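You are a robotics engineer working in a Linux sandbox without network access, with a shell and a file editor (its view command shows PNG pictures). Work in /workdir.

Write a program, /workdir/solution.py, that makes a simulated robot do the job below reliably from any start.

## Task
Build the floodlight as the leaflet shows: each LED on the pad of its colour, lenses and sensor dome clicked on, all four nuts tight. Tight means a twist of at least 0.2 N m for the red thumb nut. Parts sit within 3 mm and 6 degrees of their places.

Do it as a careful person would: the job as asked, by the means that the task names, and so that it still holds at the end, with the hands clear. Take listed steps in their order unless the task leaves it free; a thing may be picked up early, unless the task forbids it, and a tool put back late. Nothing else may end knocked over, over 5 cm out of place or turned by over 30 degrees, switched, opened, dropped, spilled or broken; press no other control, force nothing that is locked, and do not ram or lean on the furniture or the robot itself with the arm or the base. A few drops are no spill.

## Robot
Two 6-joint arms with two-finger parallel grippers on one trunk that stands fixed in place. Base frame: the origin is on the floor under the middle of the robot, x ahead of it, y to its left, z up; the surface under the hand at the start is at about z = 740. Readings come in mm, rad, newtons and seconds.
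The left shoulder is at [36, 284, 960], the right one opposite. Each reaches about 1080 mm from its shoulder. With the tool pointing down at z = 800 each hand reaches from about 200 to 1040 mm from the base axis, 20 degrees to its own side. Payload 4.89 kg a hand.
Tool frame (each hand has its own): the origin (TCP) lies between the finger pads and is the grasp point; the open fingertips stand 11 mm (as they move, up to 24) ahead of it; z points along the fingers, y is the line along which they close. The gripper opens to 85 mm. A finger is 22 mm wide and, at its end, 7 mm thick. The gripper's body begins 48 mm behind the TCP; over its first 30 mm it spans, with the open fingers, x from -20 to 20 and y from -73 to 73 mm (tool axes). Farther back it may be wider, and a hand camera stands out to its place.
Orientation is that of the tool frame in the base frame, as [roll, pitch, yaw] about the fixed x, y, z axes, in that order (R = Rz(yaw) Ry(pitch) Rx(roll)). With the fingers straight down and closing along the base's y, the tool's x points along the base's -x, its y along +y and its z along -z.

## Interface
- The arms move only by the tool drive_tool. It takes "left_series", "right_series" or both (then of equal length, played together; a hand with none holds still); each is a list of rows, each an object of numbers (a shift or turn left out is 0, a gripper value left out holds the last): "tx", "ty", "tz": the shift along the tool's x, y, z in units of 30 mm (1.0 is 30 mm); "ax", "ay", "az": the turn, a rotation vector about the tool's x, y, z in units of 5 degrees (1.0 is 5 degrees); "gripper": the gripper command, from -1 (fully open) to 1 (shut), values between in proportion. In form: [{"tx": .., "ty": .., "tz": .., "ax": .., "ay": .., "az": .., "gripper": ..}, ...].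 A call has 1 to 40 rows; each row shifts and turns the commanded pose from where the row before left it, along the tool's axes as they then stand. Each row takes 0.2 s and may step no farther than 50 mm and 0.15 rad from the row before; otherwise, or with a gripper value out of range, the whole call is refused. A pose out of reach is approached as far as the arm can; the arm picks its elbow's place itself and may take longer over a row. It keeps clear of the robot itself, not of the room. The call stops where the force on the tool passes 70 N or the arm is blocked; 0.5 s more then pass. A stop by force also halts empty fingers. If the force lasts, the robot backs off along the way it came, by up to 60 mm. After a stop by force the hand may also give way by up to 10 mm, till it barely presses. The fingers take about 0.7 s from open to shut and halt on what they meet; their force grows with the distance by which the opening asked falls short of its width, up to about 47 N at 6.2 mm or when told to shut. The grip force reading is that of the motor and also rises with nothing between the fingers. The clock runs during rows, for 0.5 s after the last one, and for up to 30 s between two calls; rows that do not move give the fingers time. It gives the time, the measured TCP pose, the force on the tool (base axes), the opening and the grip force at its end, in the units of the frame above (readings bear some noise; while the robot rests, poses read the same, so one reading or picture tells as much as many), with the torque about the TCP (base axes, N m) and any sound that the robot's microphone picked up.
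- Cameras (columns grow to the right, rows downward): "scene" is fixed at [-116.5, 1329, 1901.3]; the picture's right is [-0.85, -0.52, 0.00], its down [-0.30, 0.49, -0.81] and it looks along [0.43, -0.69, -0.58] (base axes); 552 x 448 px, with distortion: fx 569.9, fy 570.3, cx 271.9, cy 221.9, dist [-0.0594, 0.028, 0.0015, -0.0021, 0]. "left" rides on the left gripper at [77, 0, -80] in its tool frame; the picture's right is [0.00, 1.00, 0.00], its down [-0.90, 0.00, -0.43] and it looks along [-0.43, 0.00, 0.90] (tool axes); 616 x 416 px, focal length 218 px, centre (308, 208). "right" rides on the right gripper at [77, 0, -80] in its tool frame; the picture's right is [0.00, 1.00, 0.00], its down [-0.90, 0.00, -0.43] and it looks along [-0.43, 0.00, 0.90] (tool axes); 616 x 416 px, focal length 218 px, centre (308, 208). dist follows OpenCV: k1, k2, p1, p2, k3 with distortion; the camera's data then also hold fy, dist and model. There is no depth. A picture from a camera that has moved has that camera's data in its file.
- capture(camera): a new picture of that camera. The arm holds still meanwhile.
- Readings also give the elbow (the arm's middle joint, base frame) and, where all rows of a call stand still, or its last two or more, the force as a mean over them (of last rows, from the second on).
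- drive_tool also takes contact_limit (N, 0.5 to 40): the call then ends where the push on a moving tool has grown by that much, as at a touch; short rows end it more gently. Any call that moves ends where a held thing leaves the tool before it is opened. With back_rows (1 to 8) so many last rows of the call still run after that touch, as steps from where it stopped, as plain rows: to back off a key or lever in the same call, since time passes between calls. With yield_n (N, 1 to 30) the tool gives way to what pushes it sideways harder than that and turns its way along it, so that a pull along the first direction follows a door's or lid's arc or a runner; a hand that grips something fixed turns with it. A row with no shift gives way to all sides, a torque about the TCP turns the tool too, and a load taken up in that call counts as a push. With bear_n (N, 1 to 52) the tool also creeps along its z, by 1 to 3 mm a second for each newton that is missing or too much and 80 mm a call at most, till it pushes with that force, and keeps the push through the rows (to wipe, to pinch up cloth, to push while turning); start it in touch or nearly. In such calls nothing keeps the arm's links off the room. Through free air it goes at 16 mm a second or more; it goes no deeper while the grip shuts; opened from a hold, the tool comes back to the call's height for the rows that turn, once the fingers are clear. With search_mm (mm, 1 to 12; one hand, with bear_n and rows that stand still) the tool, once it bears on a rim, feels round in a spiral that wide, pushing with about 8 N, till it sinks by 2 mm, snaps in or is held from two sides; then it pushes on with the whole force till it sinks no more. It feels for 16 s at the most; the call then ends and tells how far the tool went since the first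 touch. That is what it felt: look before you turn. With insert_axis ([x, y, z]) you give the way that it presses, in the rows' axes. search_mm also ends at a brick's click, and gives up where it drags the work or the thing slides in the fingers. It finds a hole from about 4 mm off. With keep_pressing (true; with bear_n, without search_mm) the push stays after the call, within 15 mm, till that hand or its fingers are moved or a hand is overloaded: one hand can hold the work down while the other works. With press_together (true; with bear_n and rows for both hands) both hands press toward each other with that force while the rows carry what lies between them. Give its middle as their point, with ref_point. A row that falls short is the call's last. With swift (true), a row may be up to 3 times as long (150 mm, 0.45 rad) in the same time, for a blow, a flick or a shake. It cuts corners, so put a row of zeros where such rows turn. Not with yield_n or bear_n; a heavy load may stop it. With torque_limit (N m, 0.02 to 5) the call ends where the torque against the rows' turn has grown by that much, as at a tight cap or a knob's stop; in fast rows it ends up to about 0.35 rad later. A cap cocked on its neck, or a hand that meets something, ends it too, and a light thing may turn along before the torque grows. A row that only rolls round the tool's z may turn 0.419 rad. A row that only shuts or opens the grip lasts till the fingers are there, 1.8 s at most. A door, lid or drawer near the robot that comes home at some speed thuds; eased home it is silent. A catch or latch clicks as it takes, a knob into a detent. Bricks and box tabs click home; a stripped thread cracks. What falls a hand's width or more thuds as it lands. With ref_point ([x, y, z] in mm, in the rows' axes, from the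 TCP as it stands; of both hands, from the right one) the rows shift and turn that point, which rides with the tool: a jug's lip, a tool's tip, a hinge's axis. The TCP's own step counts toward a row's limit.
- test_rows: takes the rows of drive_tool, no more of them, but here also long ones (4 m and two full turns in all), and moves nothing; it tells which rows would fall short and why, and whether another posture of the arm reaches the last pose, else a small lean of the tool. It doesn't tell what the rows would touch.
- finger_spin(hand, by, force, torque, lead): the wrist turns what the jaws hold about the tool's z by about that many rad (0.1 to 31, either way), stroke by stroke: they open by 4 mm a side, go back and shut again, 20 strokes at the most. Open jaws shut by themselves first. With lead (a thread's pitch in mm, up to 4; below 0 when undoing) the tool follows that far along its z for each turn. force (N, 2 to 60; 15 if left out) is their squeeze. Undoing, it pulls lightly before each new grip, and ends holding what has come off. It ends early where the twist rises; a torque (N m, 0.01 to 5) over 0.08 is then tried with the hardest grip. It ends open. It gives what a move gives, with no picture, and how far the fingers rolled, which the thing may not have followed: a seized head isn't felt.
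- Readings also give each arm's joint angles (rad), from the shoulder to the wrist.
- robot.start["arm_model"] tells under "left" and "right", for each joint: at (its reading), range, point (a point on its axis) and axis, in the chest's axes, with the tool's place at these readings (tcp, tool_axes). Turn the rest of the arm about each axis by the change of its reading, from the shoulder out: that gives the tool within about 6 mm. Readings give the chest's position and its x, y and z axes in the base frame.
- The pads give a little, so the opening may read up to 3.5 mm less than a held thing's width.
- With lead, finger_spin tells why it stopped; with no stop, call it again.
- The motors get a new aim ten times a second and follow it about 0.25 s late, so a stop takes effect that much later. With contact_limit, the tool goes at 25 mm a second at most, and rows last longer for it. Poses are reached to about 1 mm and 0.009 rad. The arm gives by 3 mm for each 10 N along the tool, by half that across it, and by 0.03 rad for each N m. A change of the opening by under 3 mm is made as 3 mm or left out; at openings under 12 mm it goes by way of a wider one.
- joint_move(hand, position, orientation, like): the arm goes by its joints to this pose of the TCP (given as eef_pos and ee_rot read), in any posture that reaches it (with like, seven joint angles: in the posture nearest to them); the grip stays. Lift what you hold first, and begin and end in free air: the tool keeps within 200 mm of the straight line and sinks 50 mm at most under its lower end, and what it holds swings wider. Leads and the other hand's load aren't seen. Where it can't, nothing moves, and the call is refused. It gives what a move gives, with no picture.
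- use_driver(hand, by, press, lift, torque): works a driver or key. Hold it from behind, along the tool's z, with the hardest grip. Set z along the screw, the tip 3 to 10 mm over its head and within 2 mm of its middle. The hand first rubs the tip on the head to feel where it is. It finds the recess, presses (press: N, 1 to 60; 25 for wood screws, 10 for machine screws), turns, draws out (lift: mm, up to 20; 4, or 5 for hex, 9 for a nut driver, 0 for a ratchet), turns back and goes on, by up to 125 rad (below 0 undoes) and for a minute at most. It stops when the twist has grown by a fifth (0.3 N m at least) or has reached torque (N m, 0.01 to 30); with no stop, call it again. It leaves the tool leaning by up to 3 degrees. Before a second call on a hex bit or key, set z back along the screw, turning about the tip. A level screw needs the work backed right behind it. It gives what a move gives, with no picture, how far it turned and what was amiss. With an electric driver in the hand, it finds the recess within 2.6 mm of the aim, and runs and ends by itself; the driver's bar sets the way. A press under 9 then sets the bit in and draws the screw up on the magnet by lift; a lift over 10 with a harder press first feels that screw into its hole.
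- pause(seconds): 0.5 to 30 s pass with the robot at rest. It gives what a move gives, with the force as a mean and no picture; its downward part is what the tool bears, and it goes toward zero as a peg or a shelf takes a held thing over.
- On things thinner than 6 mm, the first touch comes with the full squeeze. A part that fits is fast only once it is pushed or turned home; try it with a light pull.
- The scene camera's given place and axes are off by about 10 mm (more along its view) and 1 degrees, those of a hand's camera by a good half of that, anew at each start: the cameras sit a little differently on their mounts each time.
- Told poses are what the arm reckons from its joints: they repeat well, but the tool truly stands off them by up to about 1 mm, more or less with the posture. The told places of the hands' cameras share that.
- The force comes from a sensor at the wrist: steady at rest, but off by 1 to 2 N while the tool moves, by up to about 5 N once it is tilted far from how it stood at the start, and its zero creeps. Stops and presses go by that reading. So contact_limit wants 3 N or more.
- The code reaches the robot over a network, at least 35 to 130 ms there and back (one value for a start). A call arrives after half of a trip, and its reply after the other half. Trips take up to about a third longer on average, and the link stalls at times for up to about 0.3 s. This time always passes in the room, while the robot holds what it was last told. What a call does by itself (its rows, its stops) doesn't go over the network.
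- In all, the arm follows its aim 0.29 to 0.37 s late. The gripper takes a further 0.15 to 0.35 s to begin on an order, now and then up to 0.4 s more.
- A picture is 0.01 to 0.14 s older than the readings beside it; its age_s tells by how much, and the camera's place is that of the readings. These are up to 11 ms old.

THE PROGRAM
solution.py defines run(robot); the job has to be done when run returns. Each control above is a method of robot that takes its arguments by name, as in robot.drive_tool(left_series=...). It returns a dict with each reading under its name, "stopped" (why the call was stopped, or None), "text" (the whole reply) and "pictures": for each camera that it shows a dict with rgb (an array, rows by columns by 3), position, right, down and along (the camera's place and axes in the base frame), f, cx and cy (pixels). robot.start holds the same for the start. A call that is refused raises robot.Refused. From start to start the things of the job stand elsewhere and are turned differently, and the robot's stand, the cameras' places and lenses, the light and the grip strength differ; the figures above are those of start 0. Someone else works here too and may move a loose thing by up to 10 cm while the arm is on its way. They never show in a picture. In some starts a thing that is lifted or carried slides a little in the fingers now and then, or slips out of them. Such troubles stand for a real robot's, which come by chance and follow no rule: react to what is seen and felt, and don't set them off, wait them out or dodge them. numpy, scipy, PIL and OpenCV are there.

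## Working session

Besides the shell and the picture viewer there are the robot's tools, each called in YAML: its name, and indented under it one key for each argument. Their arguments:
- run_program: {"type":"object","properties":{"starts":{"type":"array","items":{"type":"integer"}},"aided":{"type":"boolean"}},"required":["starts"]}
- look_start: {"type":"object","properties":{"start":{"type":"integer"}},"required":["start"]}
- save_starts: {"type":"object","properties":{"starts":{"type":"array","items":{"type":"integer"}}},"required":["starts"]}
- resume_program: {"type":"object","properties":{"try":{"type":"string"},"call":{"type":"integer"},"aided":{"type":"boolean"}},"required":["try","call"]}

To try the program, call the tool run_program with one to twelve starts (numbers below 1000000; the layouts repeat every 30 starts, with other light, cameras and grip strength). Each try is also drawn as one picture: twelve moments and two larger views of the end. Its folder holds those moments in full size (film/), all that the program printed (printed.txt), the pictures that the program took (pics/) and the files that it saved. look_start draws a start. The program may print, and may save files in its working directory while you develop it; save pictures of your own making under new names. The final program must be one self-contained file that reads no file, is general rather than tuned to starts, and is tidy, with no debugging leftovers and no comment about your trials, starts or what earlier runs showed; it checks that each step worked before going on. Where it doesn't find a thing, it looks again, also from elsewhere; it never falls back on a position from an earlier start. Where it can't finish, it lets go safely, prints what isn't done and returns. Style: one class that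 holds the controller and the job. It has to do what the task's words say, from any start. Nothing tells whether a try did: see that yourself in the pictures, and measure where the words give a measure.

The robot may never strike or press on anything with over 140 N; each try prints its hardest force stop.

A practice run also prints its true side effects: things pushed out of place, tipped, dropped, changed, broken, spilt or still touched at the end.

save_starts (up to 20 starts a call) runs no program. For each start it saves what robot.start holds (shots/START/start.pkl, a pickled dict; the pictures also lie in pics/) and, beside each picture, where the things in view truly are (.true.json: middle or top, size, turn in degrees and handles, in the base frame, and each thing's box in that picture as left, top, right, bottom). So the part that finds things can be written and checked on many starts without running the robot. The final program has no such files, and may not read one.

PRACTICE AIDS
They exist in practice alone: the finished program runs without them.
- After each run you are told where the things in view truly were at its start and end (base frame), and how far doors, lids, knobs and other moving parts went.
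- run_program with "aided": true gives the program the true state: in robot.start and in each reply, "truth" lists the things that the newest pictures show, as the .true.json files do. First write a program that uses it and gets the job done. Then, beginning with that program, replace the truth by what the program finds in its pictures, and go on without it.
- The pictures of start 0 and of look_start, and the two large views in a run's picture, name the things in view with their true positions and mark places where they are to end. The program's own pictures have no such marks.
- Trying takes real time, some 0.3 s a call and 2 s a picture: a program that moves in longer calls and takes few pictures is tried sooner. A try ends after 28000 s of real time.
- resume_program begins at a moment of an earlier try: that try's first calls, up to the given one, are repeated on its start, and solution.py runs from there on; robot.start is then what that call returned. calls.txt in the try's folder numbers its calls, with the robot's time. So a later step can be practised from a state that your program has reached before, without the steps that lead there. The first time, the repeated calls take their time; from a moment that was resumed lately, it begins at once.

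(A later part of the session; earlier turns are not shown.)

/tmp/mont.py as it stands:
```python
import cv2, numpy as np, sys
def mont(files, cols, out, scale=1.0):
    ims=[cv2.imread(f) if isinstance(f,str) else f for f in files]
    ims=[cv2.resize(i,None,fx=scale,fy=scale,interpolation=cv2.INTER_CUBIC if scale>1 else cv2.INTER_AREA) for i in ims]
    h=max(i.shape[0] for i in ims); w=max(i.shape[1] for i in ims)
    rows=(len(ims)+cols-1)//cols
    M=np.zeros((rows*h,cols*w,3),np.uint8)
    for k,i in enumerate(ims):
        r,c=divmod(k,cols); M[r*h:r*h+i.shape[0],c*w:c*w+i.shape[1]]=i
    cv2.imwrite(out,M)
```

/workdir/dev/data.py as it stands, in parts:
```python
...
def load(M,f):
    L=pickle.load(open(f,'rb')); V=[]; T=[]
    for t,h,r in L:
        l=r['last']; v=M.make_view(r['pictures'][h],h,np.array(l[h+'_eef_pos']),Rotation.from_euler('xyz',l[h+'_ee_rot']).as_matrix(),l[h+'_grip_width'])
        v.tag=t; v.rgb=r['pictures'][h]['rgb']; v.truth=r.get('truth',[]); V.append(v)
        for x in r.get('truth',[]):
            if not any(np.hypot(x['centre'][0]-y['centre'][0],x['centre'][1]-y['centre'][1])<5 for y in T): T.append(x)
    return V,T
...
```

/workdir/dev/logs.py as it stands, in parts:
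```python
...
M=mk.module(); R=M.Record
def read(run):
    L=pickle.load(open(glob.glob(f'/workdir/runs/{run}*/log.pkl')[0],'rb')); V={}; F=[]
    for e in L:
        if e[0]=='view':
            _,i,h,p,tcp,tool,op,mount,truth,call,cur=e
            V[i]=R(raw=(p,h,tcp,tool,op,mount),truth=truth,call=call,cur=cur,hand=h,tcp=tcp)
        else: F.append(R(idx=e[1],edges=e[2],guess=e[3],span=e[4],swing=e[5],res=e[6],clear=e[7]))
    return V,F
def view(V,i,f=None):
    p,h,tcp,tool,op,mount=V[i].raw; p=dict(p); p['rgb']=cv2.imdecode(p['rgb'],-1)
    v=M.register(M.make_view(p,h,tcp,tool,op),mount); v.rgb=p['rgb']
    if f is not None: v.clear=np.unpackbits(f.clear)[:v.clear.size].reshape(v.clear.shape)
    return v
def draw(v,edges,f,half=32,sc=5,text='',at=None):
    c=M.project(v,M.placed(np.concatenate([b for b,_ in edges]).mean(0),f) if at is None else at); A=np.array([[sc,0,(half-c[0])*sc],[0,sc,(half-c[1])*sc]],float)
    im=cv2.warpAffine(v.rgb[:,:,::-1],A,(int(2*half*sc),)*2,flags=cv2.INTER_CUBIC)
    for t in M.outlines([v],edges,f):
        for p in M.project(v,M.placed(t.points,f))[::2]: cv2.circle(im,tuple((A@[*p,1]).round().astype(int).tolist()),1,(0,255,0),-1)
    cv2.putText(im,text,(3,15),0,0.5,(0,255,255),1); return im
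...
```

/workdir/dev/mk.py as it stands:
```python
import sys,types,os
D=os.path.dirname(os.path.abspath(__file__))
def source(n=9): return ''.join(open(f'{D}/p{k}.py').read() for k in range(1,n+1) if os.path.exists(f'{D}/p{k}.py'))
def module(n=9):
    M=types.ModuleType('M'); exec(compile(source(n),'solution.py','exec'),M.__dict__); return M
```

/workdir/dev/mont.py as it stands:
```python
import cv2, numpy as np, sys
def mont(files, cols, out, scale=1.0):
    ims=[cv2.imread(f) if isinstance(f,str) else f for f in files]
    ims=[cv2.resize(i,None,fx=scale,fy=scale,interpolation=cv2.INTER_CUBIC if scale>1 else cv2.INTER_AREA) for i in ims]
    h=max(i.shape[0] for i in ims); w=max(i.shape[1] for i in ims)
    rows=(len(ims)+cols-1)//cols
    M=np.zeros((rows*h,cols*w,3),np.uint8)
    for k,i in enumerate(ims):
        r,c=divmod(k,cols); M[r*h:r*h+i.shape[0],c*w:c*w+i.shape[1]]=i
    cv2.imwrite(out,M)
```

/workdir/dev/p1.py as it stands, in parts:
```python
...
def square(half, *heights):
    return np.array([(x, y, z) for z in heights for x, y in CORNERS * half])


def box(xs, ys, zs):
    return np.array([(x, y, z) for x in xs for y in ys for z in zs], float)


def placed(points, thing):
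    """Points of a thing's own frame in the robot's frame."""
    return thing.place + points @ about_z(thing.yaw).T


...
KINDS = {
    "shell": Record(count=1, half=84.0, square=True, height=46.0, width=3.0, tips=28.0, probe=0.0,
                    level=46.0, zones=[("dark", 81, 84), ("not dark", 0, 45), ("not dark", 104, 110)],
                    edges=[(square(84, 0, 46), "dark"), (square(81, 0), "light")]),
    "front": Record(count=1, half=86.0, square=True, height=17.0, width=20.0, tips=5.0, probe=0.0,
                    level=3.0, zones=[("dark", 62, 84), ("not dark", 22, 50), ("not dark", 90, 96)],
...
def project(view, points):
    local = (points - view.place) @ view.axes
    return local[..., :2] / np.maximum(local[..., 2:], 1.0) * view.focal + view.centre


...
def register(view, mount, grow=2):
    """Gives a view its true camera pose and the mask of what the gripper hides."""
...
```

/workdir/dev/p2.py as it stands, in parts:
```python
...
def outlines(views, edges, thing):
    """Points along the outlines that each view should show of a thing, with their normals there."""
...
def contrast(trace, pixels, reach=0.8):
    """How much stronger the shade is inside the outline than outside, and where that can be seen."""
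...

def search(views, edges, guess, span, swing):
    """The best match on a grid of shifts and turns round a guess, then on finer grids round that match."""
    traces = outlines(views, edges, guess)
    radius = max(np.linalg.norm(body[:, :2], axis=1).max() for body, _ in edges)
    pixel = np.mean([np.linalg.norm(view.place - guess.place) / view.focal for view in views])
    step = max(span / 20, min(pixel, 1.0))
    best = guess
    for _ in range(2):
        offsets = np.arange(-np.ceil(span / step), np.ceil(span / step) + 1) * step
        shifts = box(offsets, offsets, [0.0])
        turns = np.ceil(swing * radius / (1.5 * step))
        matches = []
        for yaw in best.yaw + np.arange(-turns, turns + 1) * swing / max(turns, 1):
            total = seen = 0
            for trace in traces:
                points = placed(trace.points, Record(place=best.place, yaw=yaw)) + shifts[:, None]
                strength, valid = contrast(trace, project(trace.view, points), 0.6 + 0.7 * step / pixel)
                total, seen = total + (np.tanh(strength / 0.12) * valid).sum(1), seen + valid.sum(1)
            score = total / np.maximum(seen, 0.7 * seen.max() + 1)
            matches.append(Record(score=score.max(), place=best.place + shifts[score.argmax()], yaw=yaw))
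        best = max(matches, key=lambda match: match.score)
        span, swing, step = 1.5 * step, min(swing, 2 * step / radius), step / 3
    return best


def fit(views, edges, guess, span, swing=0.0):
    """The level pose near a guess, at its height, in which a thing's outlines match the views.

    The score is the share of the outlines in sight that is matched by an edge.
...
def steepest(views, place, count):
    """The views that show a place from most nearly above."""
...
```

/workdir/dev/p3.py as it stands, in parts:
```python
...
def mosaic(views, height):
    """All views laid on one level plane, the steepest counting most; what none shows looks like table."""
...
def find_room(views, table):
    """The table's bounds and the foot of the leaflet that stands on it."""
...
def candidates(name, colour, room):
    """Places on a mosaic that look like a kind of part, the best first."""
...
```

```bash
cd /workdir/dev && cat p6.py devwrap.py logs.py build.py t_re.py t_find.py data.py
```

```text
    # ------------------------------------------------------------ taking and moving parts

    def grasps_of(self, parts, leans):
        """The ways of either hand to take one of these parts, the best first."""
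        found = [grasp for part in parts for hand in SIDE
                 for grasp in grasps(hand, part, leans, self.obstacles(part), self.table)]
        return sorted(found, key=lambda g: np.linalg.norm(g.part.place - self.base.place) / 150 - g.merit)

    def forget(self, part):
        self.loose = [other for other in self.loose if other is not part]

    def pick(self, grasp):
        """Looks at a part closely and takes it. Gives False if it lies too far off for this grasp."""
        hand, part, kind = grasp.hand, grasp.part, KINDS[grasp.part.kind]
        self.travel(hand, raised(grasp.pose, grasp.lift), grasp.opening)
        seen = fit([self.look(hand)], kind.edges, part, 14, 0.15 if kind.square else 0.0)
        if seen.score < SOUND_MATCH:
            self.forget(part)
            raise RuntimeError(f"the {part.kind} part is not where it was")
        shifted, turned = np.linalg.norm(seen.place - part.place), seen.yaw - part.yaw
        part.place, part.yaw = seen.place, seen.yaw
        if shifted + abs(turned) * kind.half > 5:
            self.rise(hand)
            return False
        self.forget(part)
        pose = grasp_pose(hand, part, grasp.pose[3] + turned * flat_sided(part.kind), grasp.pose[4], grasp.wall)
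        self.settle(hand, raised(pose, grasp.lift))
        if not self.lower(hand, pose):
            raise RuntimeError(f"the fingers met something beside the {part.kind} part")
        self.grip(hand, kind.width - (3 if part.kind == "reflector" else 10))
        if not max(kind.width - 4.5, 1.2) < self.opening(hand) < kind.width + 2:
            self.grip(hand, grasp.opening)
            raise RuntimeError(f"the fingers did not close on the {part.kind} part")
        self.load = hold(part, self.pose(hand), grasp.wall)
        self.load.part, self.load.view = part, self.look(hand)
        return True

    def let_go(self, hand):
        """Opens the fingers a little. Gives the part as it then stands."""
        pose, load, self.load = self.pose(hand), self.load, None
        self.grip(hand, KINDS[load.kind].width + 8)
        return Record(kind=load.kind, place=pose[:3] + about_z(pose[3]) @ load.offset, yaw=pose[3] + load.yaw)

    def free_pose(self, hand, takers, keep_out):
        """A pose that sets the load on a free spot of the table where one of these hands can take it."""
        kind, radius = KINDS[self.load.kind], extent(self.load.kind)
        obstacles = self.obstacles() + keep_out
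        spots = box(np.arange(max(380, self.room.xs[0] + radius + 30), 900, 15), np.arange(-405, 420, 15), [self.table])
        room = clearance(np.c_[spots, np.full(len(spots), radius)][:, None], obstacles)
        upright = np.c_[spots + UP * 100, np.zeros((len(spots), 2))]
        handy = np.any([(posture(taker, upright).excess < -25) & (SIDE[taker] * spots[:, 1] > radius - CROSSING)
                        for taker in takers], axis=0)
        cost = np.linalg.norm(spots - self.pose(hand)[:3], axis=1) - 12 * np.minimum(room, 35)
        for index in np.argsort(cost):
            if handy[index] and room[index] > 5:
                poses = tool_poses(hand, self.load, spots[index], np.radians(np.arange(0, 360, 15)))
                merit = merits(hand, poses, 40, kind.width + 10, obstacles, self.table)
                if np.isfinite(merit.max()):
                    return poses[merit.argmax()]
        raise RuntimeError(f"there is no room to put the {self.load.kind} part down")

    def put_down(self, hand, takers, keep_out=()):
        pose = self.free_pose(hand, takers, list(keep_out))
        self.travel(hand, raised(pose, 20))
        self.lower(hand, raised(pose, 6))
        idle = self.push(hand)
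        self.lower(hand, raised(pose, -3), 1.5)
        self.ease(hand, idle)
        part = self.let_go(hand)
        part.place[2] = self.table
        self.loose.append(part)
        self.rise(hand)

    def shift_aside(self, parts, takers, keep_out=()):
        """Moves one of these parts to a free spot or, if all are hemmed in, a neighbour that is in the way."""
        ways = self.grasps_of(parts, LEANS)
        if not ways:
            x, y, _ = parts[0].place
            neighbours = sorted((other for other in self.loose if other is not parts[0]),
                                key=lambda other: np.linalg.norm(other.place - parts[0].place) - extent(other.kind))
            ways = next(filter(None, (self.grasps_of([other], LEANS) for other in neighbours[:3])), None)
            takers, keep_out = SIDE, [*keep_out, *block((x - 90, x + 90), (y - 90, y + 90), self.table + 1)]
        if not ways:
            raise RuntimeError(f"no hand can take the {parts[0].kind} part")
        if self.pick(ways[0]):
            self.put_down(ways[0].hand, takers, keep_out)

    def fetch(self, slot):
        """Gets a part for a slot into a hand that can set it there, held upright. Gives that hand."""
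        seat = self.seat(slot)
        for _ in range(2 * TRIES):
            parts = [part for part in self.loose if part.kind == slot.kind]
            parts = [part for part in parts if self.on_base(part)] or parts
            if not parts:
                raise RuntimeError(f"no {slot.kind} part is in sight")
            takers = self.takers(seat)
            grasp = next((g for g in self.grasps_of(parts, [0.0]) if (g.hand in takers or g.wall)
                          and self.entry(g.hand, seat, hold(g.part, g.pose, g.wall)) is not None), None)
            if grasp is None:
                self.shift_aside(parts, takers)
                continue
            if slot.kind == "front" and not self.on_base(grasp.part):
                over = np.r_[seat.place + UP * 30, seat.yaw, 0]
                self.sight(self.look_over(grasp.hand, over, slot.kind, 10), slot)
            if self.pick(grasp):
                return grasp.hand
        raise RuntimeError(f"no {slot.kind} part could be taken")

    def pull_base(self):
        """Draws the base toward the robot by its lip until a hand reaches each stud."""
        for _ in range(4 * TRIES):
            self.survey()
            slots, (x, y, _) = self.open_slots(), self.base.place
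            nuts = [slot for slot in slots if slot.kind == "nut"]
            way = next((way for way in range(0, 150, 2) if all(
                self.takers(self.seat(nut, Record(place=self.base.place - [way, 0, 0], yaw=self.base.yaw)))
                for nut in nuts)), None)
            if not way:
                return
            track = block((x - PLATE_HALF - way - 8, x), (y - PLATE_HALF - 5, y + PLATE_HALF + 5), self.table + 1)
            in_way = [part for part in self.loose if clearance(outline_discs(part), track) < 0]
            if in_way:
                self.shift_aside(in_way[:1], SIDE, track)
                continue
            hand = "left" if y > 0 else "right"
            hook = placed(np.array([10 - LIP_INSIDE, 0, PLATE_TOP + 1.5 + tip_length(0)]), self.base)
            pose = unwound(hand, [*hook, self.base.yaw - SIDE[hand] * QUARTER, 0])
            self.travel(hand, raised(pose, 25), 0)
            self.settle(hand, raised(pose, 25))
            self.lower(hand, pose)
            self.follow(hand, spaced([pose, pose - [way + 6, 0, 0, 0, 0]], 4)[1:], contact_limit=25)
            self.base.place[0] += self.pose(hand)[0] - pose[0] + 3
            self.follow(hand, [self.pose(hand) + [3, 0, 0, 0, 0]])
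            over = np.r_[self.base.place + UP * 60, self.base.yaw, 0]
            self.sight(self.look_over(hand, over, slots[0].kind), slots[0])
        raise RuntimeError("the base stays out of reach")

    # ------------------------------------------------------------ fitting parts

    def set_in(self, hand, slot):
        """Sets the load on its seat and lets go. Gives the seat and the tool's pose there."""
        name, fits = slot.kind, SEATS[slot.kind]
        seat = self.seat(slot)
        pose = self.entry(hand, seat, self.load)
        if pose is None:
            raise RuntimeError(f"the {hand} hand does not reach the seat of the {name} part")
        view = self.look_over(hand, pose, name)
        if drift(self.load.view, view, self.load.part) > SLIDE_PIXELS * (2.5 if name in LARGE else 1):
            raise RuntimeError(f"the {name} part has slid in the fingers")
        if name != "front":
            now = self.pose(hand)
            held = Record(kind=name, place=now[:3] + about_z(now[3]) @ self.load.offset, yaw=now[3] + self.load.yaw)
            for body in bodies(held):
                paint_out(view, placed(body, held))
            seat = self.sight(view, slot)
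        yaw = pose[3] + self.load.yaw
        pose = tool_poses(hand, self.load, seat.place, yaw + wrap(seat.yaw - yaw, QUARTER))
        self.travel(hand, raised(pose, OVER_STUDS - fits.seat))
        height, idle = self.feel(hand, pose, fits.entry)
        if height > fits.entry:
            raise RuntimeError(f"something is in the way of the {name} part")
        if height > fits.rest + 1.6:
            self.drive(hand, [{}] * 3, bear_n=10, search_mm=3)
            self.aim[hand] = self.frame(hand)
        if name in CLICKING:
            self.press(hand, (15, 25, 35))
        self.ease(hand, idle)
        self.check_load(hand)
        if name == "nut":
            self.load = None
            self.screw_down(hand, pose)
        else:
            self.let_go(hand)
        return seat, pose

    def screw_down(self, hand, seated):
        """Spins a nut down its stud until the twist has risen to the torque."""
        for _ in range(TRIES):
            self.note(self.robot.finger_spin(hand=hand, by=31, lead=THREAD_PITCH, torque=NUT_TORQUE))
            self.aim[hand] = self.frame(hand)
            if "torque" in str(self.reading["stopped"]):
                self.clicks += 1
            if self.reading["stopped"] or self.pose(hand)[2] < seated[2] - 2:
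                return

    def check(self, hand, seat, pose, clicks):
        """Looks at a part that has been set in, feels its height and presses it home if it has yet to click."""
        kind = KINDS[seat.kind]
        view = self.look_over(hand, pose, seat.kind)
        seen = fit([view], seated_edges(seat.kind), seat, 14, 0.1 if kind.square else 0.0)
        if seen.score < SOUND_MATCH:
            raise RuntimeError(f"the {seat.kind} part is not on its seat")
        seen.kind = seat.kind
        miss = seen.place - seat.place
        top = np.r_[pose[:2] + miss[:2], seat.place[2] + kind.height + tip_length(kind.probe), pose[3:]]
        self.travel(hand, raised(top, 14), kind.probe)
        height, idle = self.feel(hand, top, 4)
        placed_well = np.linalg.norm(miss) < 4 and -2.5 < height < 3.2
        if placed_well and seat.kind in CLICKING and self.clicks == clicks:
            self.press(hand, (20, 30, 40, 47, 52))
            self.ease(hand, idle)
            height = self.pose(hand)[2] - top[2]
        self.rise(hand)
        fast = self.clicks > clicks or seat.kind not in (*CLICKING, "nut")
        if not (placed_well and fast and height < 2):
            seen.place[2] += max(height, 0)
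            self.loose.append(seen)
            raise RuntimeError(f"the {seat.kind} part does not sit right")

    def fill(self, slot):
        self.survey()
        hand = self.fetch(slot)
        clicks = self.clicks
        self.check(hand, *self.set_in(hand, slot), clicks)
        slot.done = True

    # ------------------------------------------------------------ the job

    def make_safe(self):
        """Puts down what is held and lifts the hand clear."""
        if self.load:
            self.put_down(self.busy, [self.busy])
        if self.busy:
            self.rise(self.busy)

    def attempt(self, action, *arguments):
        """Does a step, and does it again if it goes wrong."""
        for _ in range(TRIES):
            try:
                self.make_safe()
                return action(*arguments)
            except RuntimeError as trouble:
                print(f"Trying again: {trouble}.")
        raise RuntimeError("the step failed each time")

    def build(self):
        self.get_bearings()
        self.attempt(self.pull_base)
        for step in self.steps:
            for slot in sorted(step, key=lambda slot: (len(self.takers(self.seat(slot))), -slot.middle[0])):
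                self.attempt(self.fill, slot)

    def run(self):
        try:
            self.build()
            print("The floodlight is built.")
        except (RuntimeError, self.robot.Refused) as trouble:
            missing = ", ".join(slot.kind for slot in self.open_slots()) or "all parts"
            print(f"Stopped: {trouble}. Not fitted: {missing}.")
        try:
            self.make_safe()
            if self.busy:
                self.park(self.busy)
        except (RuntimeError, self.robot.Refused) as trouble:
            print(f"The hands could not be taken clear: {trouble}.")


def run(robot):
    Builder(robot).run()


# ======== development wrapper
import pickle, time, traceback
np.set_printoptions(suppress=True, precision=2, linewidth=200)
LOG, OUT, CUR = [], [], [None]
def say(*a):
    OUT.append(' '.join(str(x) for x in a))
def _r(x):
    return np.round(np.asarray(x, float), 2).tolist()
_fit = fit
def fit(views, edges, guess, span, swing=0.0):
    r = _fit(views, edges, guess, span, swing)
    if len(views) == 1:
        say('   fit', getattr(views[0], 'idx', -1), 'n', len(edges), 'at', _r(r.place), 'd', _r((r.place - guess.place)[:2]), 'dyaw %.2f sc %.2f' % (np.degrees(r.yaw - guess.yaw), r.score))
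        LOG.append(('fit', getattr(views[0], 'idx', -1), edges, Record(place=guess.place.copy(), yaw=guess.yaw), span, swing, Record(**{**vars(r), 'place': r.place.copy()}), np.packbits(views[0].clear)))
    return r
_drift = drift
def drift(a, b, part):
    d = _drift(a, b, part); say('   drift', a.idx, b.idx, d); return d
class Spy:
    def __init__(s, r): s.r = r; s.start = r.start; s.Refused = r.Refused; s.n = 0; s.pic = None
    def __getattr__(s, name):
        def call(**kw):
            s.n += 1; r = getattr(s.r, name)(**kw)
            if name == 'capture': s.pic = r
            else:
                h = kw.get('hand') or ('left' if 'left_series' in kw else 'right'); rows = kw.get(h + '_series', [])
                say(' ', s.n, '%.0fs' % r['time_s'], h[0], name[:6], len(rows), {k: v for k, v in kw.items() if not k.endswith('series') and k != 'hand'} or '', r[h + '_eef_pos'], 'F', r[h + '_force'], 'w', r[h + '_grip_width'], (r['stopped'] or '')[:70], r.get('heard') or '', r.get('fingers rolled') or '')
            return r
        return call
class Dev(Builder):
    def look(s, hand):
        v = Builder.look(s, hand); v.idx = sum(e[0] == 'view' for e in LOG); r = s.robot.pic
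        p = dict(r['pictures'][hand]); p['rgb'] = cv2.imencode('.png', p['rgb'])[1]
        LOG.append(('view', v.idx, hand, p, v.tcp, v.tool, v.opening, s.mount[hand], r.get('truth'), s.robot.n, CUR[0]))
        say('   view', v.idx, 'call', s.robot.n); return v
def _trace(name):
    f = getattr(Builder, name)
    def g(s, *a):
        show = [(x.kind, _r(getattr(x, 'middle', getattr(x, 'place', 0)))) if hasattr(x, 'kind') else (x.hand, x.part.kind, _r(x.pose), x.opening, round(x.merit, 1)) if hasattr(x, 'merit') else _r(x) if isinstance(x, np.ndarray) else x if isinstance(x, (str, int, float)) else '.' for x in a]
        old = CUR[0]; CUR[0] = name; say('>', name, *show)
        try: r = f(s, *a)
        except RuntimeError as e: say('!', name, e); raise
        finally: CUR[0] = old
        if name == 'feel': say('< feel %.2f' % r[0], 'miss', _r((s.pose(a[0]) - a[1])[[0, 1, 3]]))
        if name == 'list_parts': say('< parts', len(s.loose), 'of', len(s.open_slots()), 'table', s.table, 'base', _r(s.base.place), [(p.kind, _r(p.place[:2])) for p in s.loose])
        if name == 'pick' and r: say('< load', _r(s.load.offset), round(s.load.yaw, 3))
        return r
    setattr(Dev, name, g)
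for _n in 'fill pick put_down shift_aside set_in check feel list_parts pull_base calibrate_hand screw_down sight'.split(): _trace(_n)
def run(robot):
    t0 = time.time(); b = Dev(Spy(robot))
    try: b.run()
    except Exception: print(traceback.format_exc()[-1500:])
    finally:
        print('calls', b.robot.n, 'sim %.0f s' % b.reading['time_s'], 'real %.0f s' % (time.time() - t0))
        open('trace.txt', 'w').write('\n'.join(OUT) + '\n'); pickle.dump(LOG, open('log.pkl', 'wb'))
import pickle,glob,cv2,numpy as np,sys,types
import mk
from mont import mont
np.set_printoptions(suppress=True,linewidth=200,precision=2)
M=mk.module(); R=M.Record
def read(run):
    L=pickle.load(open(glob.glob(f'/workdir/runs/{run}*/log.pkl')[0],'rb')); V={}; F=[]
    for e in L:
        if e[0]=='view':
            _,i,h,p,tcp,tool,op,mount,truth,call,cur=e
            V[i]=R(raw=(p,h,tcp,tool,op,mount),truth=truth,call=call,cur=cur,hand=h,tcp=tcp)
        else: F.append(R(idx=e[1],edges=e[2],guess=e[3],span=e[4],swing=e[5],res=e[6],clear=e[7]))
    return V,F
def view(V,i,f=None):
    p,h,tcp,tool,op,mount=V[i].raw; p=dict(p); p['rgb']=cv2.imdecode(p['rgb'],-1)
    v=M.register(M.make_view(p,h,tcp,tool,op),mount); v.rgb=p['rgb']
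    if f is not None: v.clear=np.unpackbits(f.clear)[:v.clear.size].reshape(v.clear.shape)
    return v
def draw(v,edges,f,half=32,sc=5,text='',at=None):
    c=M.project(v,M.placed(np.concatenate([b for b,_ in edges]).mean(0),f) if at is None else at); A=np.array([[sc,0,(half-c[0])*sc],[0,sc,(half-c[1])*sc]],float)
    im=cv2.warpAffine(v.rgb[:,:,::-1],A,(int(2*half*sc),)*2,flags=cv2.INTER_CUBIC)
    for t in M.outlines([v],edges,f):
        for p in M.project(v,M.placed(t.points,f))[::2]: cv2.circle(im,tuple((A@[*p,1]).round().astype(int).tolist()),1,(0,255,0),-1)
    cv2.putText(im,text,(3,15),0,0.5,(0,255,255),1); return im
if __name__=='__main__':
    V,F=read(sys.argv[1]); ims=[]; half=int(sys.argv[2])
    for a in sys.argv[3:]:
        i=int(a.rstrip('c')); fs=[f for f in F if f.idx==i]; f=fs[0] if a.endswith('c') else fs[-1]
        ims.append(draw(view(V,i),f.edges,f.res,half,160/half if half<60 else 240/half,'%d %.2f'%(i,f.res.score)))
    mont(ims,4 if half<60 else 3,'m.png')
import sys,mk
open('/workdir/solution.py','w').write(mk.source()+('' if 'final' in sys.argv else open(mk.D+'/devwrap.py').read()))
from logs import *
import time
V,F=read(sys.argv[1]); rng=np.random.default_rng(0)
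for f in F:
    v=view(V,f.idx,f); o=[]; t0=time.time()
    for k in range(3):
        g=R(place=f.guess.place+np.r_[rng.uniform(-.4,.4,2)*f.span,0],yaw=f.guess.yaw+rng.uniform(-.4,.4)*f.swing)
        r=M.fit([v],f.edges,g,f.span,f.swing); o.append(np.r_[r.place[:2]-f.res.place[:2],np.degrees(r.yaw-f.res.yaw)*(f.swing>0),r.score])
    o=np.array(o)
    if np.abs(o[:,:3]).max()>0.5: print(f.idx,V[f.idx].cur,len(f.edges),f.edges[0][1],'%.2f'%f.res.score,*o,'%.1fs'%((time.time()-t0)/3))
from data import *
import mk, cv2, time, collections
M=mk.module(); CAL=pickle.load(open('CAL.pkl','rb')); S=collections.defaultdict(list)
for f in FILES:
    V,T=load(M,f); V=[M.register(v,CAL[f,v.hand].mount) for v in V if v.tag in('survey','cal')]; t0=time.time()
    base=CAL[f,'left']; room=M.find_room(V,740)
    P=M.find_parts(V,room,base,{k:K.count+1 for k,K in M.KINDS.items()})
    print(f[-10:-8],base.place[:2],np.array([*room.xs,*room.ys,room.leaflet.x,*room.leaflet.ys]),{k:sum(p.kind==k for p in P) for k,K in M.KINDS.items() if sum(p.kind==k for p in P)!=K.count},'%.1fs'%(time.time()-t0))
    for p in P:
        t=min(T,key=lambda t:np.hypot(*(np.array(t['centre'][:2])-p.place[:2]))); d=p.place[:2]-t['centre'][:2]
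        ok=kind_of(t['name'])==p.kind and np.hypot(*d)<30
        S[p.kind].append([np.hypot(*d) if ok else np.nan,abs(M.wrap(np.degrees(p.yaw)-t['yaw'],90)) if ok and M.KINDS[p.kind].square else np.nan,p.score,p.z])
for k,a in S.items(): a=np.array(a); print(k,len(a),'max err',np.nanmax(a[:,0]),np.nanmax(np.r_[0,a[:,1]]),'scores',np.sort(a[:,2])[:4],np.sort(a[:,3])[:4],np.sort(a[:,2]+a[:,3])[:4])
import pickle,glob,re,numpy as np,json,os
from scipy.spatial.transform import Rotation
np.set_printoptions(suppress=True,linewidth=200,precision=2)
def load(M,f):
    L=pickle.load(open(f,'rb')); V=[]; T=[]
    for t,h,r in L:
        l=r['last']; v=M.make_view(r['pictures'][h],h,np.array(l[h+'_eef_pos']),Rotation.from_euler('xyz',l[h+'_ee_rot']).as_matrix(),l[h+'_grip_width'])
        v.tag=t; v.rgb=r['pictures'][h]['rgb']; v.truth=r.get('truth',[]); V.append(v)
        for x in r.get('truth',[]):
            if not any(np.hypot(x['centre'][0]-y['centre'][0],x['centre'][1]-y['centre'][1])<5 for y in T): T.append(x)
    return V,T
FILES=sorted(glob.glob('/workdir/runs/00[89]_*/log.pkl'))
def kind_of(n):
    for k in ('cool','warm','nut','lens','reflector','dome','shell','front'):
        if k in n: return k
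```

```bash
cd /workdir/dev && sed -i 's/,p.score,p.z\])/,p.score,p.score])/' t_find.py && (time python t_find.py) 2>&1 | tail -25
```

```text
/workdir/dev/t_find.py:13: RuntimeWarning: All-NaN slice encountered
  for k,a in S.items(): a=np.array(a); print(k,len(a),'max err',np.nanmax(a[:,0]),np.nanmax(np.r_[0,a[:,1]]),'scores',np.sort(a[:,2])[:4],np.sort(a[:,3])[:4],np.sort(a[:,2]+a[:,3])[:4])
17 [799.91 -35.02] [ 372. 1180. -636.  568.  990. -246.  190.] {'reflector': 5} 12.6s
t3 [850.09  14.72] [ 420. 1230. -586.  618. 1048. -214.  232.] {} 11.2s
32 [700.32  14.05] [ 284. 1084. -586.  616.  900. -212.  214.] {} 11.0s
35 [850.77 -34.65] [ 422. 1228. -636.  568. 1040. -326.  172.] {} 8.7s
36 [800.38 -84.73] [ 374. 1182. -686.  518.  996. -282.  154.] {} 9.7s
38 [750.14 -85.25] [ 324. 1134. -686.  516.  946. -286.  148.] {} 12.3s
45 [649.95  14.87] [ 268. 1034. -586.  616.  838. -194.  226.] {'shell': 0} 12.0s
52 [800.32  16.02] [ 372. 1180. -586.  618.  988. -194.  242.] {} 11.4s
53 [850.2  -35.24] [ 420. 1230. -636.  568. 1048. -204.  224.] {} 9.1s
55 [801.01 -34.8 ] [ 374. 1182. -636.  566.  990. -246.  188.] {} 11.7s
shell 9 max err 3.035380891895879 0.39272057578588715 scores [0.41 0.58 0.62 0.63] [0.41 0.58 0.62 0.63] [0.83 1.16 1.23 1.26]
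front 10 max err 0.9096036454423666 0.42631383843433923 scores [0.69 0.91 0.91 0.91] [0.69 0.91 0.91 0.91] [1.38 1.82 1.82 1.82]
cool 20 max err 1.4012959458307293 0.7522607916268953 scores [0.7  0.73 0.77 0.8 ] [0.7  0.73 0.77 0.8 ] [1.4  1.46 1.54 1.59]
warm 20 max err 1.49396138134241 2.2931745629765032 scores [0.7  0.73 0.78 0.8 ] [0.7  0.73 0.78 0.8 ] [1.39 1.46 1.55 1.61]
nut 40 max err 1.457025242456059 0.0 scores [0.61 0.62 0.63 0.68] [0.61 0.62 0.63 0.68] [1.23 1.24 1.26 1.36]
lens 40 max err 1.6550942935098663 0.0 scores [0.82 0.82 0.84 0.89] [0.82 0.82 0.84 0.89] [1.65 1.65 1.69 1.77]
reflector 41 max err 6.649357673476006 0.0 scores [0.26 0.29 0.34 0.49] [0.26 0.29 0.34 0.49] [0.52 0.57 0.67 0.97]
dome 10 max err nan 0.0 scores [0.53 0.58 0.58 0.58] [0.53 0.58 0.58 0.58] [1.06 1.16 1.16 1.16]

real	1m51.271s
user	1m59.234s
sys	0m2.730s
```

```bash
cd /workdir/dev && cat > t_sh.py <<'E'
from logs import *
V,F=read('019'); f=[f for f in F if f.idx==72][0]; v=view(V,72,f)
print([ (t['name'],t['centre'],t['yaw']) for t in V[72].truth if 'shell' in t['name']])
for nm,edges in dict(cur=M.KINDS['shell'].edges,outer=[(M.square(84,0,46),'dark')],top=[(M.square(84,0,46),'dark'),(M.square(81,46),'light')]).items():
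    r=M.fit([v],edges,f.guess,14,0.15); print(nm,r.place,np.degrees(r.yaw),r.score)
r=M.fit([v],[(M.square(84,0,46),'dark')],f.guess,14,0.15)
im=cv2.resize(v.rgb[:,:,::-1],None,fx=2,fy=2,interpolation=cv2.INTER_CUBIC)
for col,b in (((0,255,0),M.square(84,0,46)),((0,0,255),M.square(81,0)),((255,0,0),M.square(81,46))):
  for t in M.outlines([v],[(b,'dark')],r):
    for p in M.project(v,M.placed(t.points,r)): cv2.circle(im,tuple((p*2+0.5).round().astype(int).tolist()),1,col,-1)
cv2.imwrite('m.png',im)
E
python t_sh.py
```

```text
[('floodlight shell', [813.0, 237.0, 763.0], -68.0)]
cur [816.16 237.39 740.34] 21.64974810813385 0.4948453608247423
outer [818.3  238.44 740.34] 21.600123695803113 0.6703296703296703
top [819.74 234.72 740.34] 21.61095049747439 0.3652694610778443
```

View /workdir/dev/m.png

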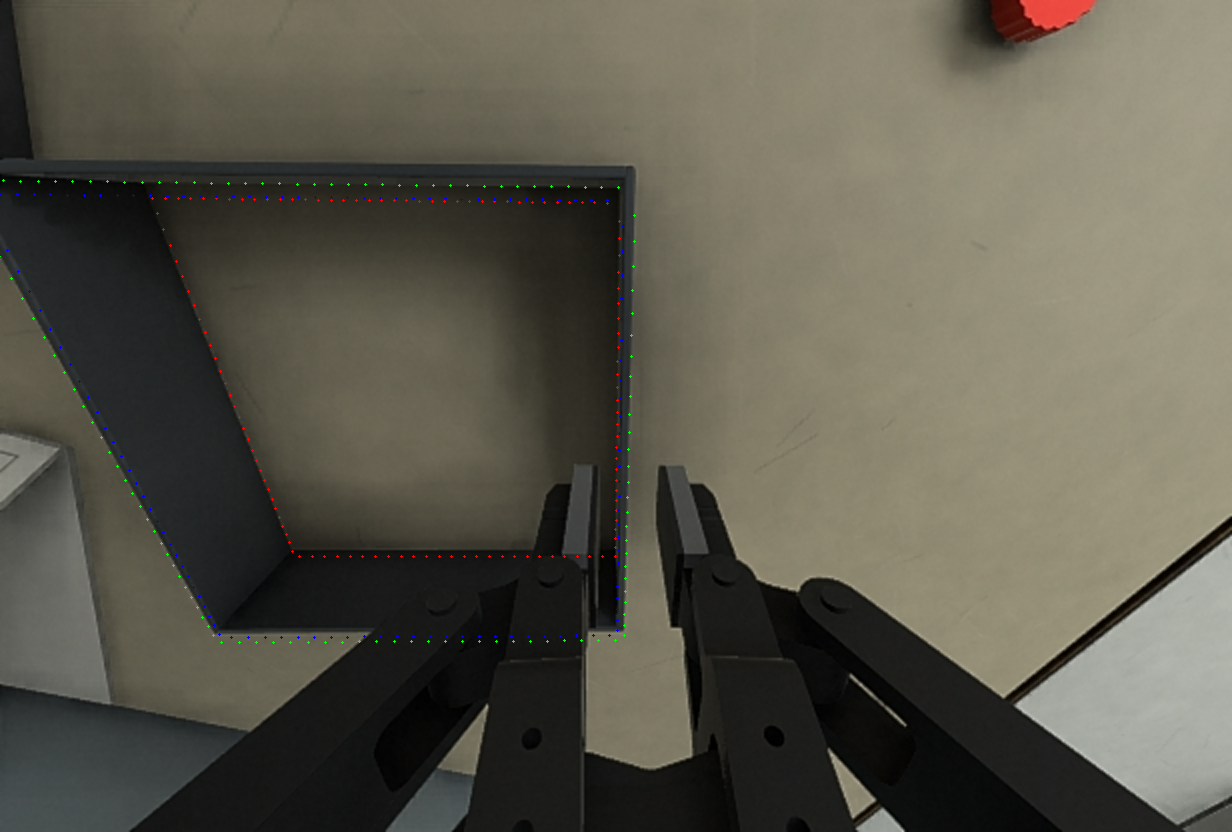

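```bash
cd /workdir/dev && python - <<'E'
s=open('p2.py').read()
old=s[s.index('def search('):s.index('def fit(')]
new='''def search(views, edges, guess, span, swing):
    """The best match on a grid of shifts and turns round a guess, then on a finer grid round that match."""
    traces = outlines(views, edges, guess)
    for trace in traces:
        depth = (placed(trace.points, guess) - trace.view.place) @ trace.view.axes[:, 2]
        trace.scale = trace.view.focal / np.maximum(depth, 50)[:, None]
    radius = max(np.linalg.norm(body[:, :2], axis=1).max() for body, _ in edges)
    step = max(span / 20, min(1 / np.mean([trace.scale.mean() for trace in traces]), 1.0))
    best = guess
    for _ in range(2):
        offsets = np.arange(-np.ceil(span / step), np.ceil(span / step) + 1) * step
        shifts = box(offsets, offsets, [0.0])
        turns = np.ceil(swing * radius / (1.5 * step))
        matches = []
        for yaw in best.yaw + np.arange(-turns, turns + 1) * swing / max(turns, 1):
            total = seen = 0
            for trace in traces:
                points = placed(trace.points, Record(place=best.place, yaw=yaw)) + shifts[:, None]
                strength, valid = contrast(trace, project(trace.view, points), 0.6 + 0.7 * step * trace.scale)
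                total, seen = total + (np.tanh(strength / 0.12) * valid).sum(1), seen + valid.sum(1)
            score = total / np.maximum(seen, 0.7 * seen.max() + 1)
            matches.append(Record(score=score.max(), place=best.place + shifts[score.argmax()], yaw=yaw))
        best = max(matches, key=lambda match: match.score)
        span, swing, step = 1.5 * step, min(swing, 2 * step / radius), step / 3
    return best


'''
open('p2.py','w').write(s.replace(old,new))
E
cat >> t_sh.py <<'E'
for nm,edges in dict(cur=M.KINDS['shell'].edges,outer=[(M.square(84,0,46),'dark')]).items():
  for g in ((813,237,22),(816.16,237.39,21.65),(818.3,238.44,21.6)):
    G=R(place=np.array([g[0],g[1],740.3]),yaw=np.radians(g[2]))
    c=M.search([v],edges,G,1,0.01); r=M.fit([v],edges,G,1,0.01); print(nm,g,c.place,'%.2f'%c.score,r.place,np.degrees(r.yaw).round(2),'%.2f'%r.score)
print(f.guess)
E
python t_sh.py
```

```text
[('floodlight shell', [813.0, 237.0, 763.0], -68.0)]
cur [818.37 238.24 740.34] 21.5973067903222 0.43523316062176165
outer [818.3  238.44 740.34] 21.596292868322866 0.6703296703296703
top [819.75 234.73 740.34] 21.616340110873253 0.3652694610778443
cur (813, 237, 22) [811.84 235.84 740.3 ] 0.23 [811.9  235.69 740.3 ] 21.59 0.41
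cur (816.16, 237.39, 21.65) [815.93 237.62 740.3 ] 0.29 [816.15 237.4  740.3 ] 21.65 0.48
cur (818.3, 238.44, 21.6) [818.06 238.44 740.3 ] 0.30 [818.37 238.25 740.3 ] 21.59 0.41
outer (813, 237, 22) [813.81 236.8  740.3 ] 0.68 [813.93 236.76 740.3 ] 21.66 0.89
outer (816.16, 237.39, 21.65) [815.96 237.8  740.3 ] 0.63 [816.07 237.61 740.3 ] 21.67 0.87
outer (818.3, 238.44, 21.6) [818.09 238.65 740.3 ] 0.66 [818.3  238.47 740.3 ] 21.61 0.74
namespace(place=array([813.81, 236.48, 740.34]), yaw=np.float64(0.3781441170544269))
```

```bash
cd /workdir/dev && cat > t_sh.py <<'E'
from logs import *
import data
V,F=read('019'); f=[f for f in F if f.idx==72][0]; v=view(V,72,f)
sq=M.square
E=dict(cur=M.KINDS['shell'].edges,outer=[(sq(84,0,46),'dark')],cool=[(sq(84,0,46),'cool')],both=[(sq(84,0,46),'cool'),(sq(84,0,46),'dark')],
  inner=[(sq(84,0,46),'cool'),(sq(84,0,46),'dark'),(sq(81,0),'warm')])
for nm,edges in E.items():
  o=[]
  for g in ((813,237,22),(816.16,237.39,21.65),(818.3,238.44,21.6)):
    G=R(place=np.array([g[0],g[1],740.3]),yaw=np.radians(g[2]))
    o.append(M.search([v],edges,G,1,0.01).score)
  r=M.fit([v],edges,f.guess,14,0.15); print(nm,np.array(o),r.place,np.degrees(r.yaw).round(2),'%.2f'%r.score)
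for f in F:
  if f.edges[0][0][0,0]==-84 and f.idx!=72:
    v=view(V,f.idx,f)
    for nm,edges in E.items():
      r=M.fit([v],edges,f.guess,14,0.1); print(f.idx,nm,r.place,np.degrees(r.yaw).round(2),'%.2f'%r.score)
CAL=pickle.load(open('CAL.pkl','rb'))
for fn in data.FILES:
    W,T=data.load(M,fn); W=[M.register(w,CAL[fn,w.hand].mount) for w in W if w.tag in('survey','cal')]
    t=[t for t in T if 'shell' in t['name']][0]; room=M.find_room(W,740)
    g=next(M.candidates('shell',M.mosaic(W,786)[0],room)); best=M.steepest(W,g.place+[0,0,46],3); o=[]
    for nm,edges in E.items():
        r=M.fit(best,edges,g,32,0.15); o.append('%s %.1f %.2f'%(nm,np.hypot(*(r.place[:2]-t['centre'][:2])),r.score))
    print(fn[-10:-8],'%.2f'%g.score,*o,sep=' | ')
E
python t_sh.py
```

```text
cur [0.23 0.29 0.3 ] [818.37 238.24 740.34] 21.6 0.44
outer [0.68 0.63 0.66] [818.3  238.44 740.34] 21.6 0.67
cool [0.26 0.26 0.15] [813.68 238.02 740.34] 21.53 0.64
both [0.47 0.47 0.35] [814.04 236.62 740.34] 21.61 0.59
inner [0.38 0.38 0.28] [814.01 236.65 740.34] 21.62 0.56
75 cur [700.1   12.64 770.35] 0.32 0.59
75 outer [700.04  12.56 770.35] 0.35 0.80
75 cool [700.57  14.95 770.35] 0.39 0.61
75 both [700.15  15.13 770.35] 0.31 0.66
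75 inner [700.15  15.14 770.35] 0.3 0.43
17 | 0.97 | cur 0.7 0.62 | outer 0.7 0.70 | cool 3.3 0.27 | both 0.7 0.40 | inner 0.6 0.27
t3 | 0.97 | cur 0.8 0.68 | outer 0.6 0.63 | cool 2.8 0.34 | both 0.9 0.43 | inner 0.8 0.26
32 | 0.87 | cur 3.3 0.42 | outer 4.0 0.51 | cool 1.3 0.42 | both 1.7 0.39 | inner 3.4 0.32
35 | 0.85 | cur 1.2 0.76 | outer 0.8 0.74 | cool 3.7 0.48 | both 1.2 0.46 | inner 1.7 0.30
36 | 0.99 | cur 0.4 0.74 | outer 0.3 0.82 | cool 2.9 0.56 | both 0.4 0.53 | inner 0.3 0.39
38 | 0.81 | cur 1.0 0.56 | outer 12.2 0.58 | cool 0.6 0.56 | both 0.9 0.56 | inner 0.8 0.41
45 | 0.80 | cur 4.9 0.28 | outer 5.5 0.38 | cool 0.3 0.52 | both 0.2 0.40 | inner 2.5 0.30
52 | 0.93 | cur 1.4 0.63 | outer 0.5 0.62 | cool 3.0 0.40 | both 1.5 0.40 | inner 1.3 0.28
53 | 0.96 | cur 0.2 0.63 | outer 0.1 0.68 | cool 2.2 0.49 | both 0.3 0.42 | inner 0.5 0.31
55 | 0.90 | cur 1.7 0.68 | outer 1.6 0.61 | cool 3.8 0.54 | both 1.7 0.44 | inner 1.7 0.32
```

```bash
cd /workdir/dev && cat > t_sh2.py <<'E'
from logs import *
import data
sq=M.square
CAL=pickle.load(open('CAL.pkl','rb')); ims=[]
for fn in data.FILES:
    if fn[-10:-8] not in ('45','38','32'): continue
    W,T=data.load(M,fn); W=[M.register(w,CAL[fn,w.hand].mount) for w in W if w.tag in('survey','cal')]
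    t=[t for t in T if 'shell' in t['name']][0]; print(t['centre'],t['yaw'])
    g=R(place=np.array([*t['centre'][:2],740.]),yaw=np.radians(t['yaw']))
    for v in M.steepest(W,g.place+[0,0,46],3):
        ims.append(draw(v,M.KINDS['shell'].edges,g,130,1.7,fn[-10:-8]))
mont(ims,3,'m.png')
E
python t_sh2.py
```

```text
[784.0, 244.0, 763.0] -89.0
[738.0, 115.0, 763.0] 96.0
[741.0, 223.0, 763.0] -90.0
```

View /workdir/dev/m.png

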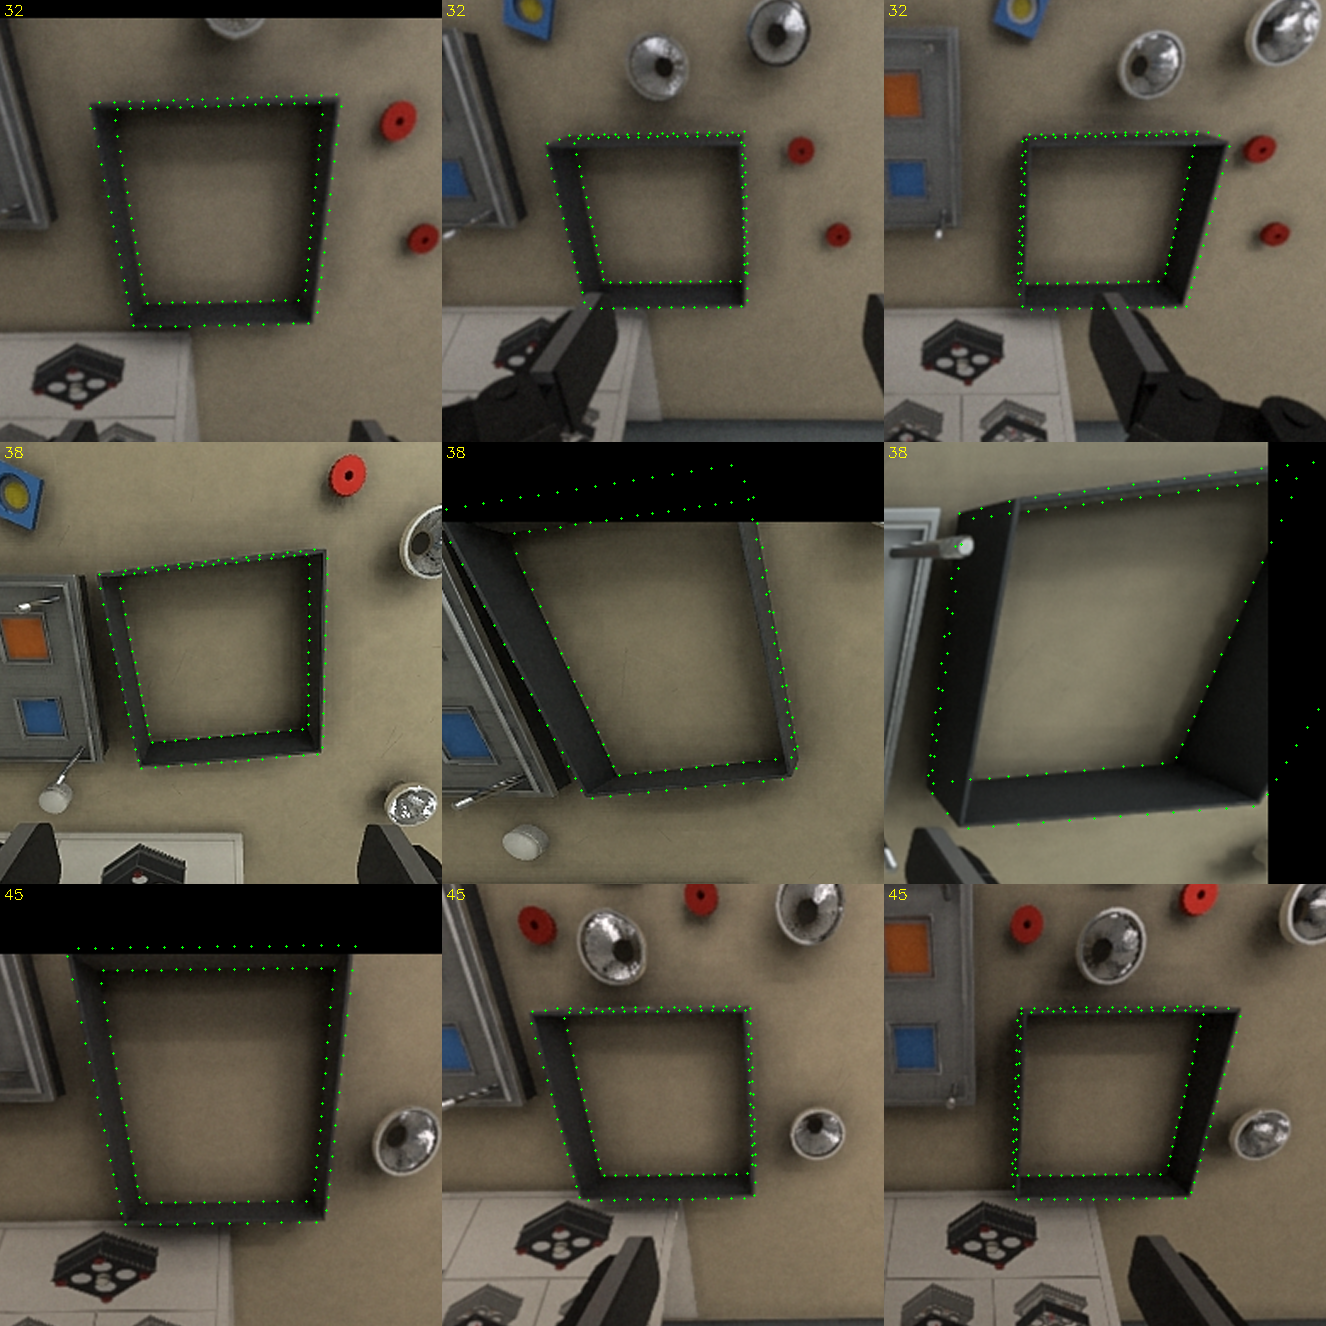

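```bash
cd /workdir/dev && grep -nE 'view 7[1-9] |fit 7[1-9] |feel|drift 7' ../runs/019_start0/trace.txt | sed -n '/view 71/,/view 79/p'; python - <<'E'
from logs import *
V,F=read('019'); ims=[view(V,i).rgb[:,:,::-1] for i in (73,74,75,76)]
mont(ims,2,'m.png')
E
```

```text
554:   view 71 call 370
555:   fit 71 n 1 at [664.32, 50.16, 804.35] d [0.96, 0.2] dyaw 0.00 sc 0.85
558:> feel right [664.08, 50.16, 838.29, 0.02, -0.0] 4
561:< feel -0.19 miss [0.02, -0.06, 0.0]
568:   view 72 call 379
569:   fit 72 n 2 at [816.16, 237.37, 740.34] d [2.35, 0.89] dyaw -0.02 sc 0.50
574:   view 73 call 384
578:   view 74 call 386
579:   drift 73 74 1.25
581:   fit 74 n 4 at [700.76, 14.76, 740.35] d [0.79, 0.15] dyaw -0.63 sc 0.73
582:   fit 74 n 4 at [700.77, 14.76, 740.34] d [0.01, 0.0] dyaw 0.00 sc 0.72
584:> feel left [700.1, 97.26, 822.2, 0.01, -0.0] 12.0
587:< feel 9.60 miss [0.1, -0.16, 0.0]
592:   view 75 call 393
593:   fit 75 n 2 at [700.09, 12.62, 770.35] d [-0.68, -2.14] dyaw -0.11 sc 0.59
596:> feel left [699.42, 95.12, 840.19, 0.01, -0.0] 4
603:< feel -0.19 miss [-0.42, -0.82, -0.0]
609:   view 76 call 406
611:   fit 76 n 4 at [699.21, 14.52, 740.35] d [-1.55, -0.24] dyaw -0.19 sc 0.92
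612:   fit 76 n 4 at [699.21, 14.49, 740.34] d [0.0, -0.03] dyaw 0.00 sc 0.92
616:   view 77 call 409
617:   fit 77 n 5 at [794.82, -215.61, 740.35] d [-0.1, -0.14] dyaw -0.09 sc 0.72
624:   view 78 call 416
628:   view 79 call 418
```

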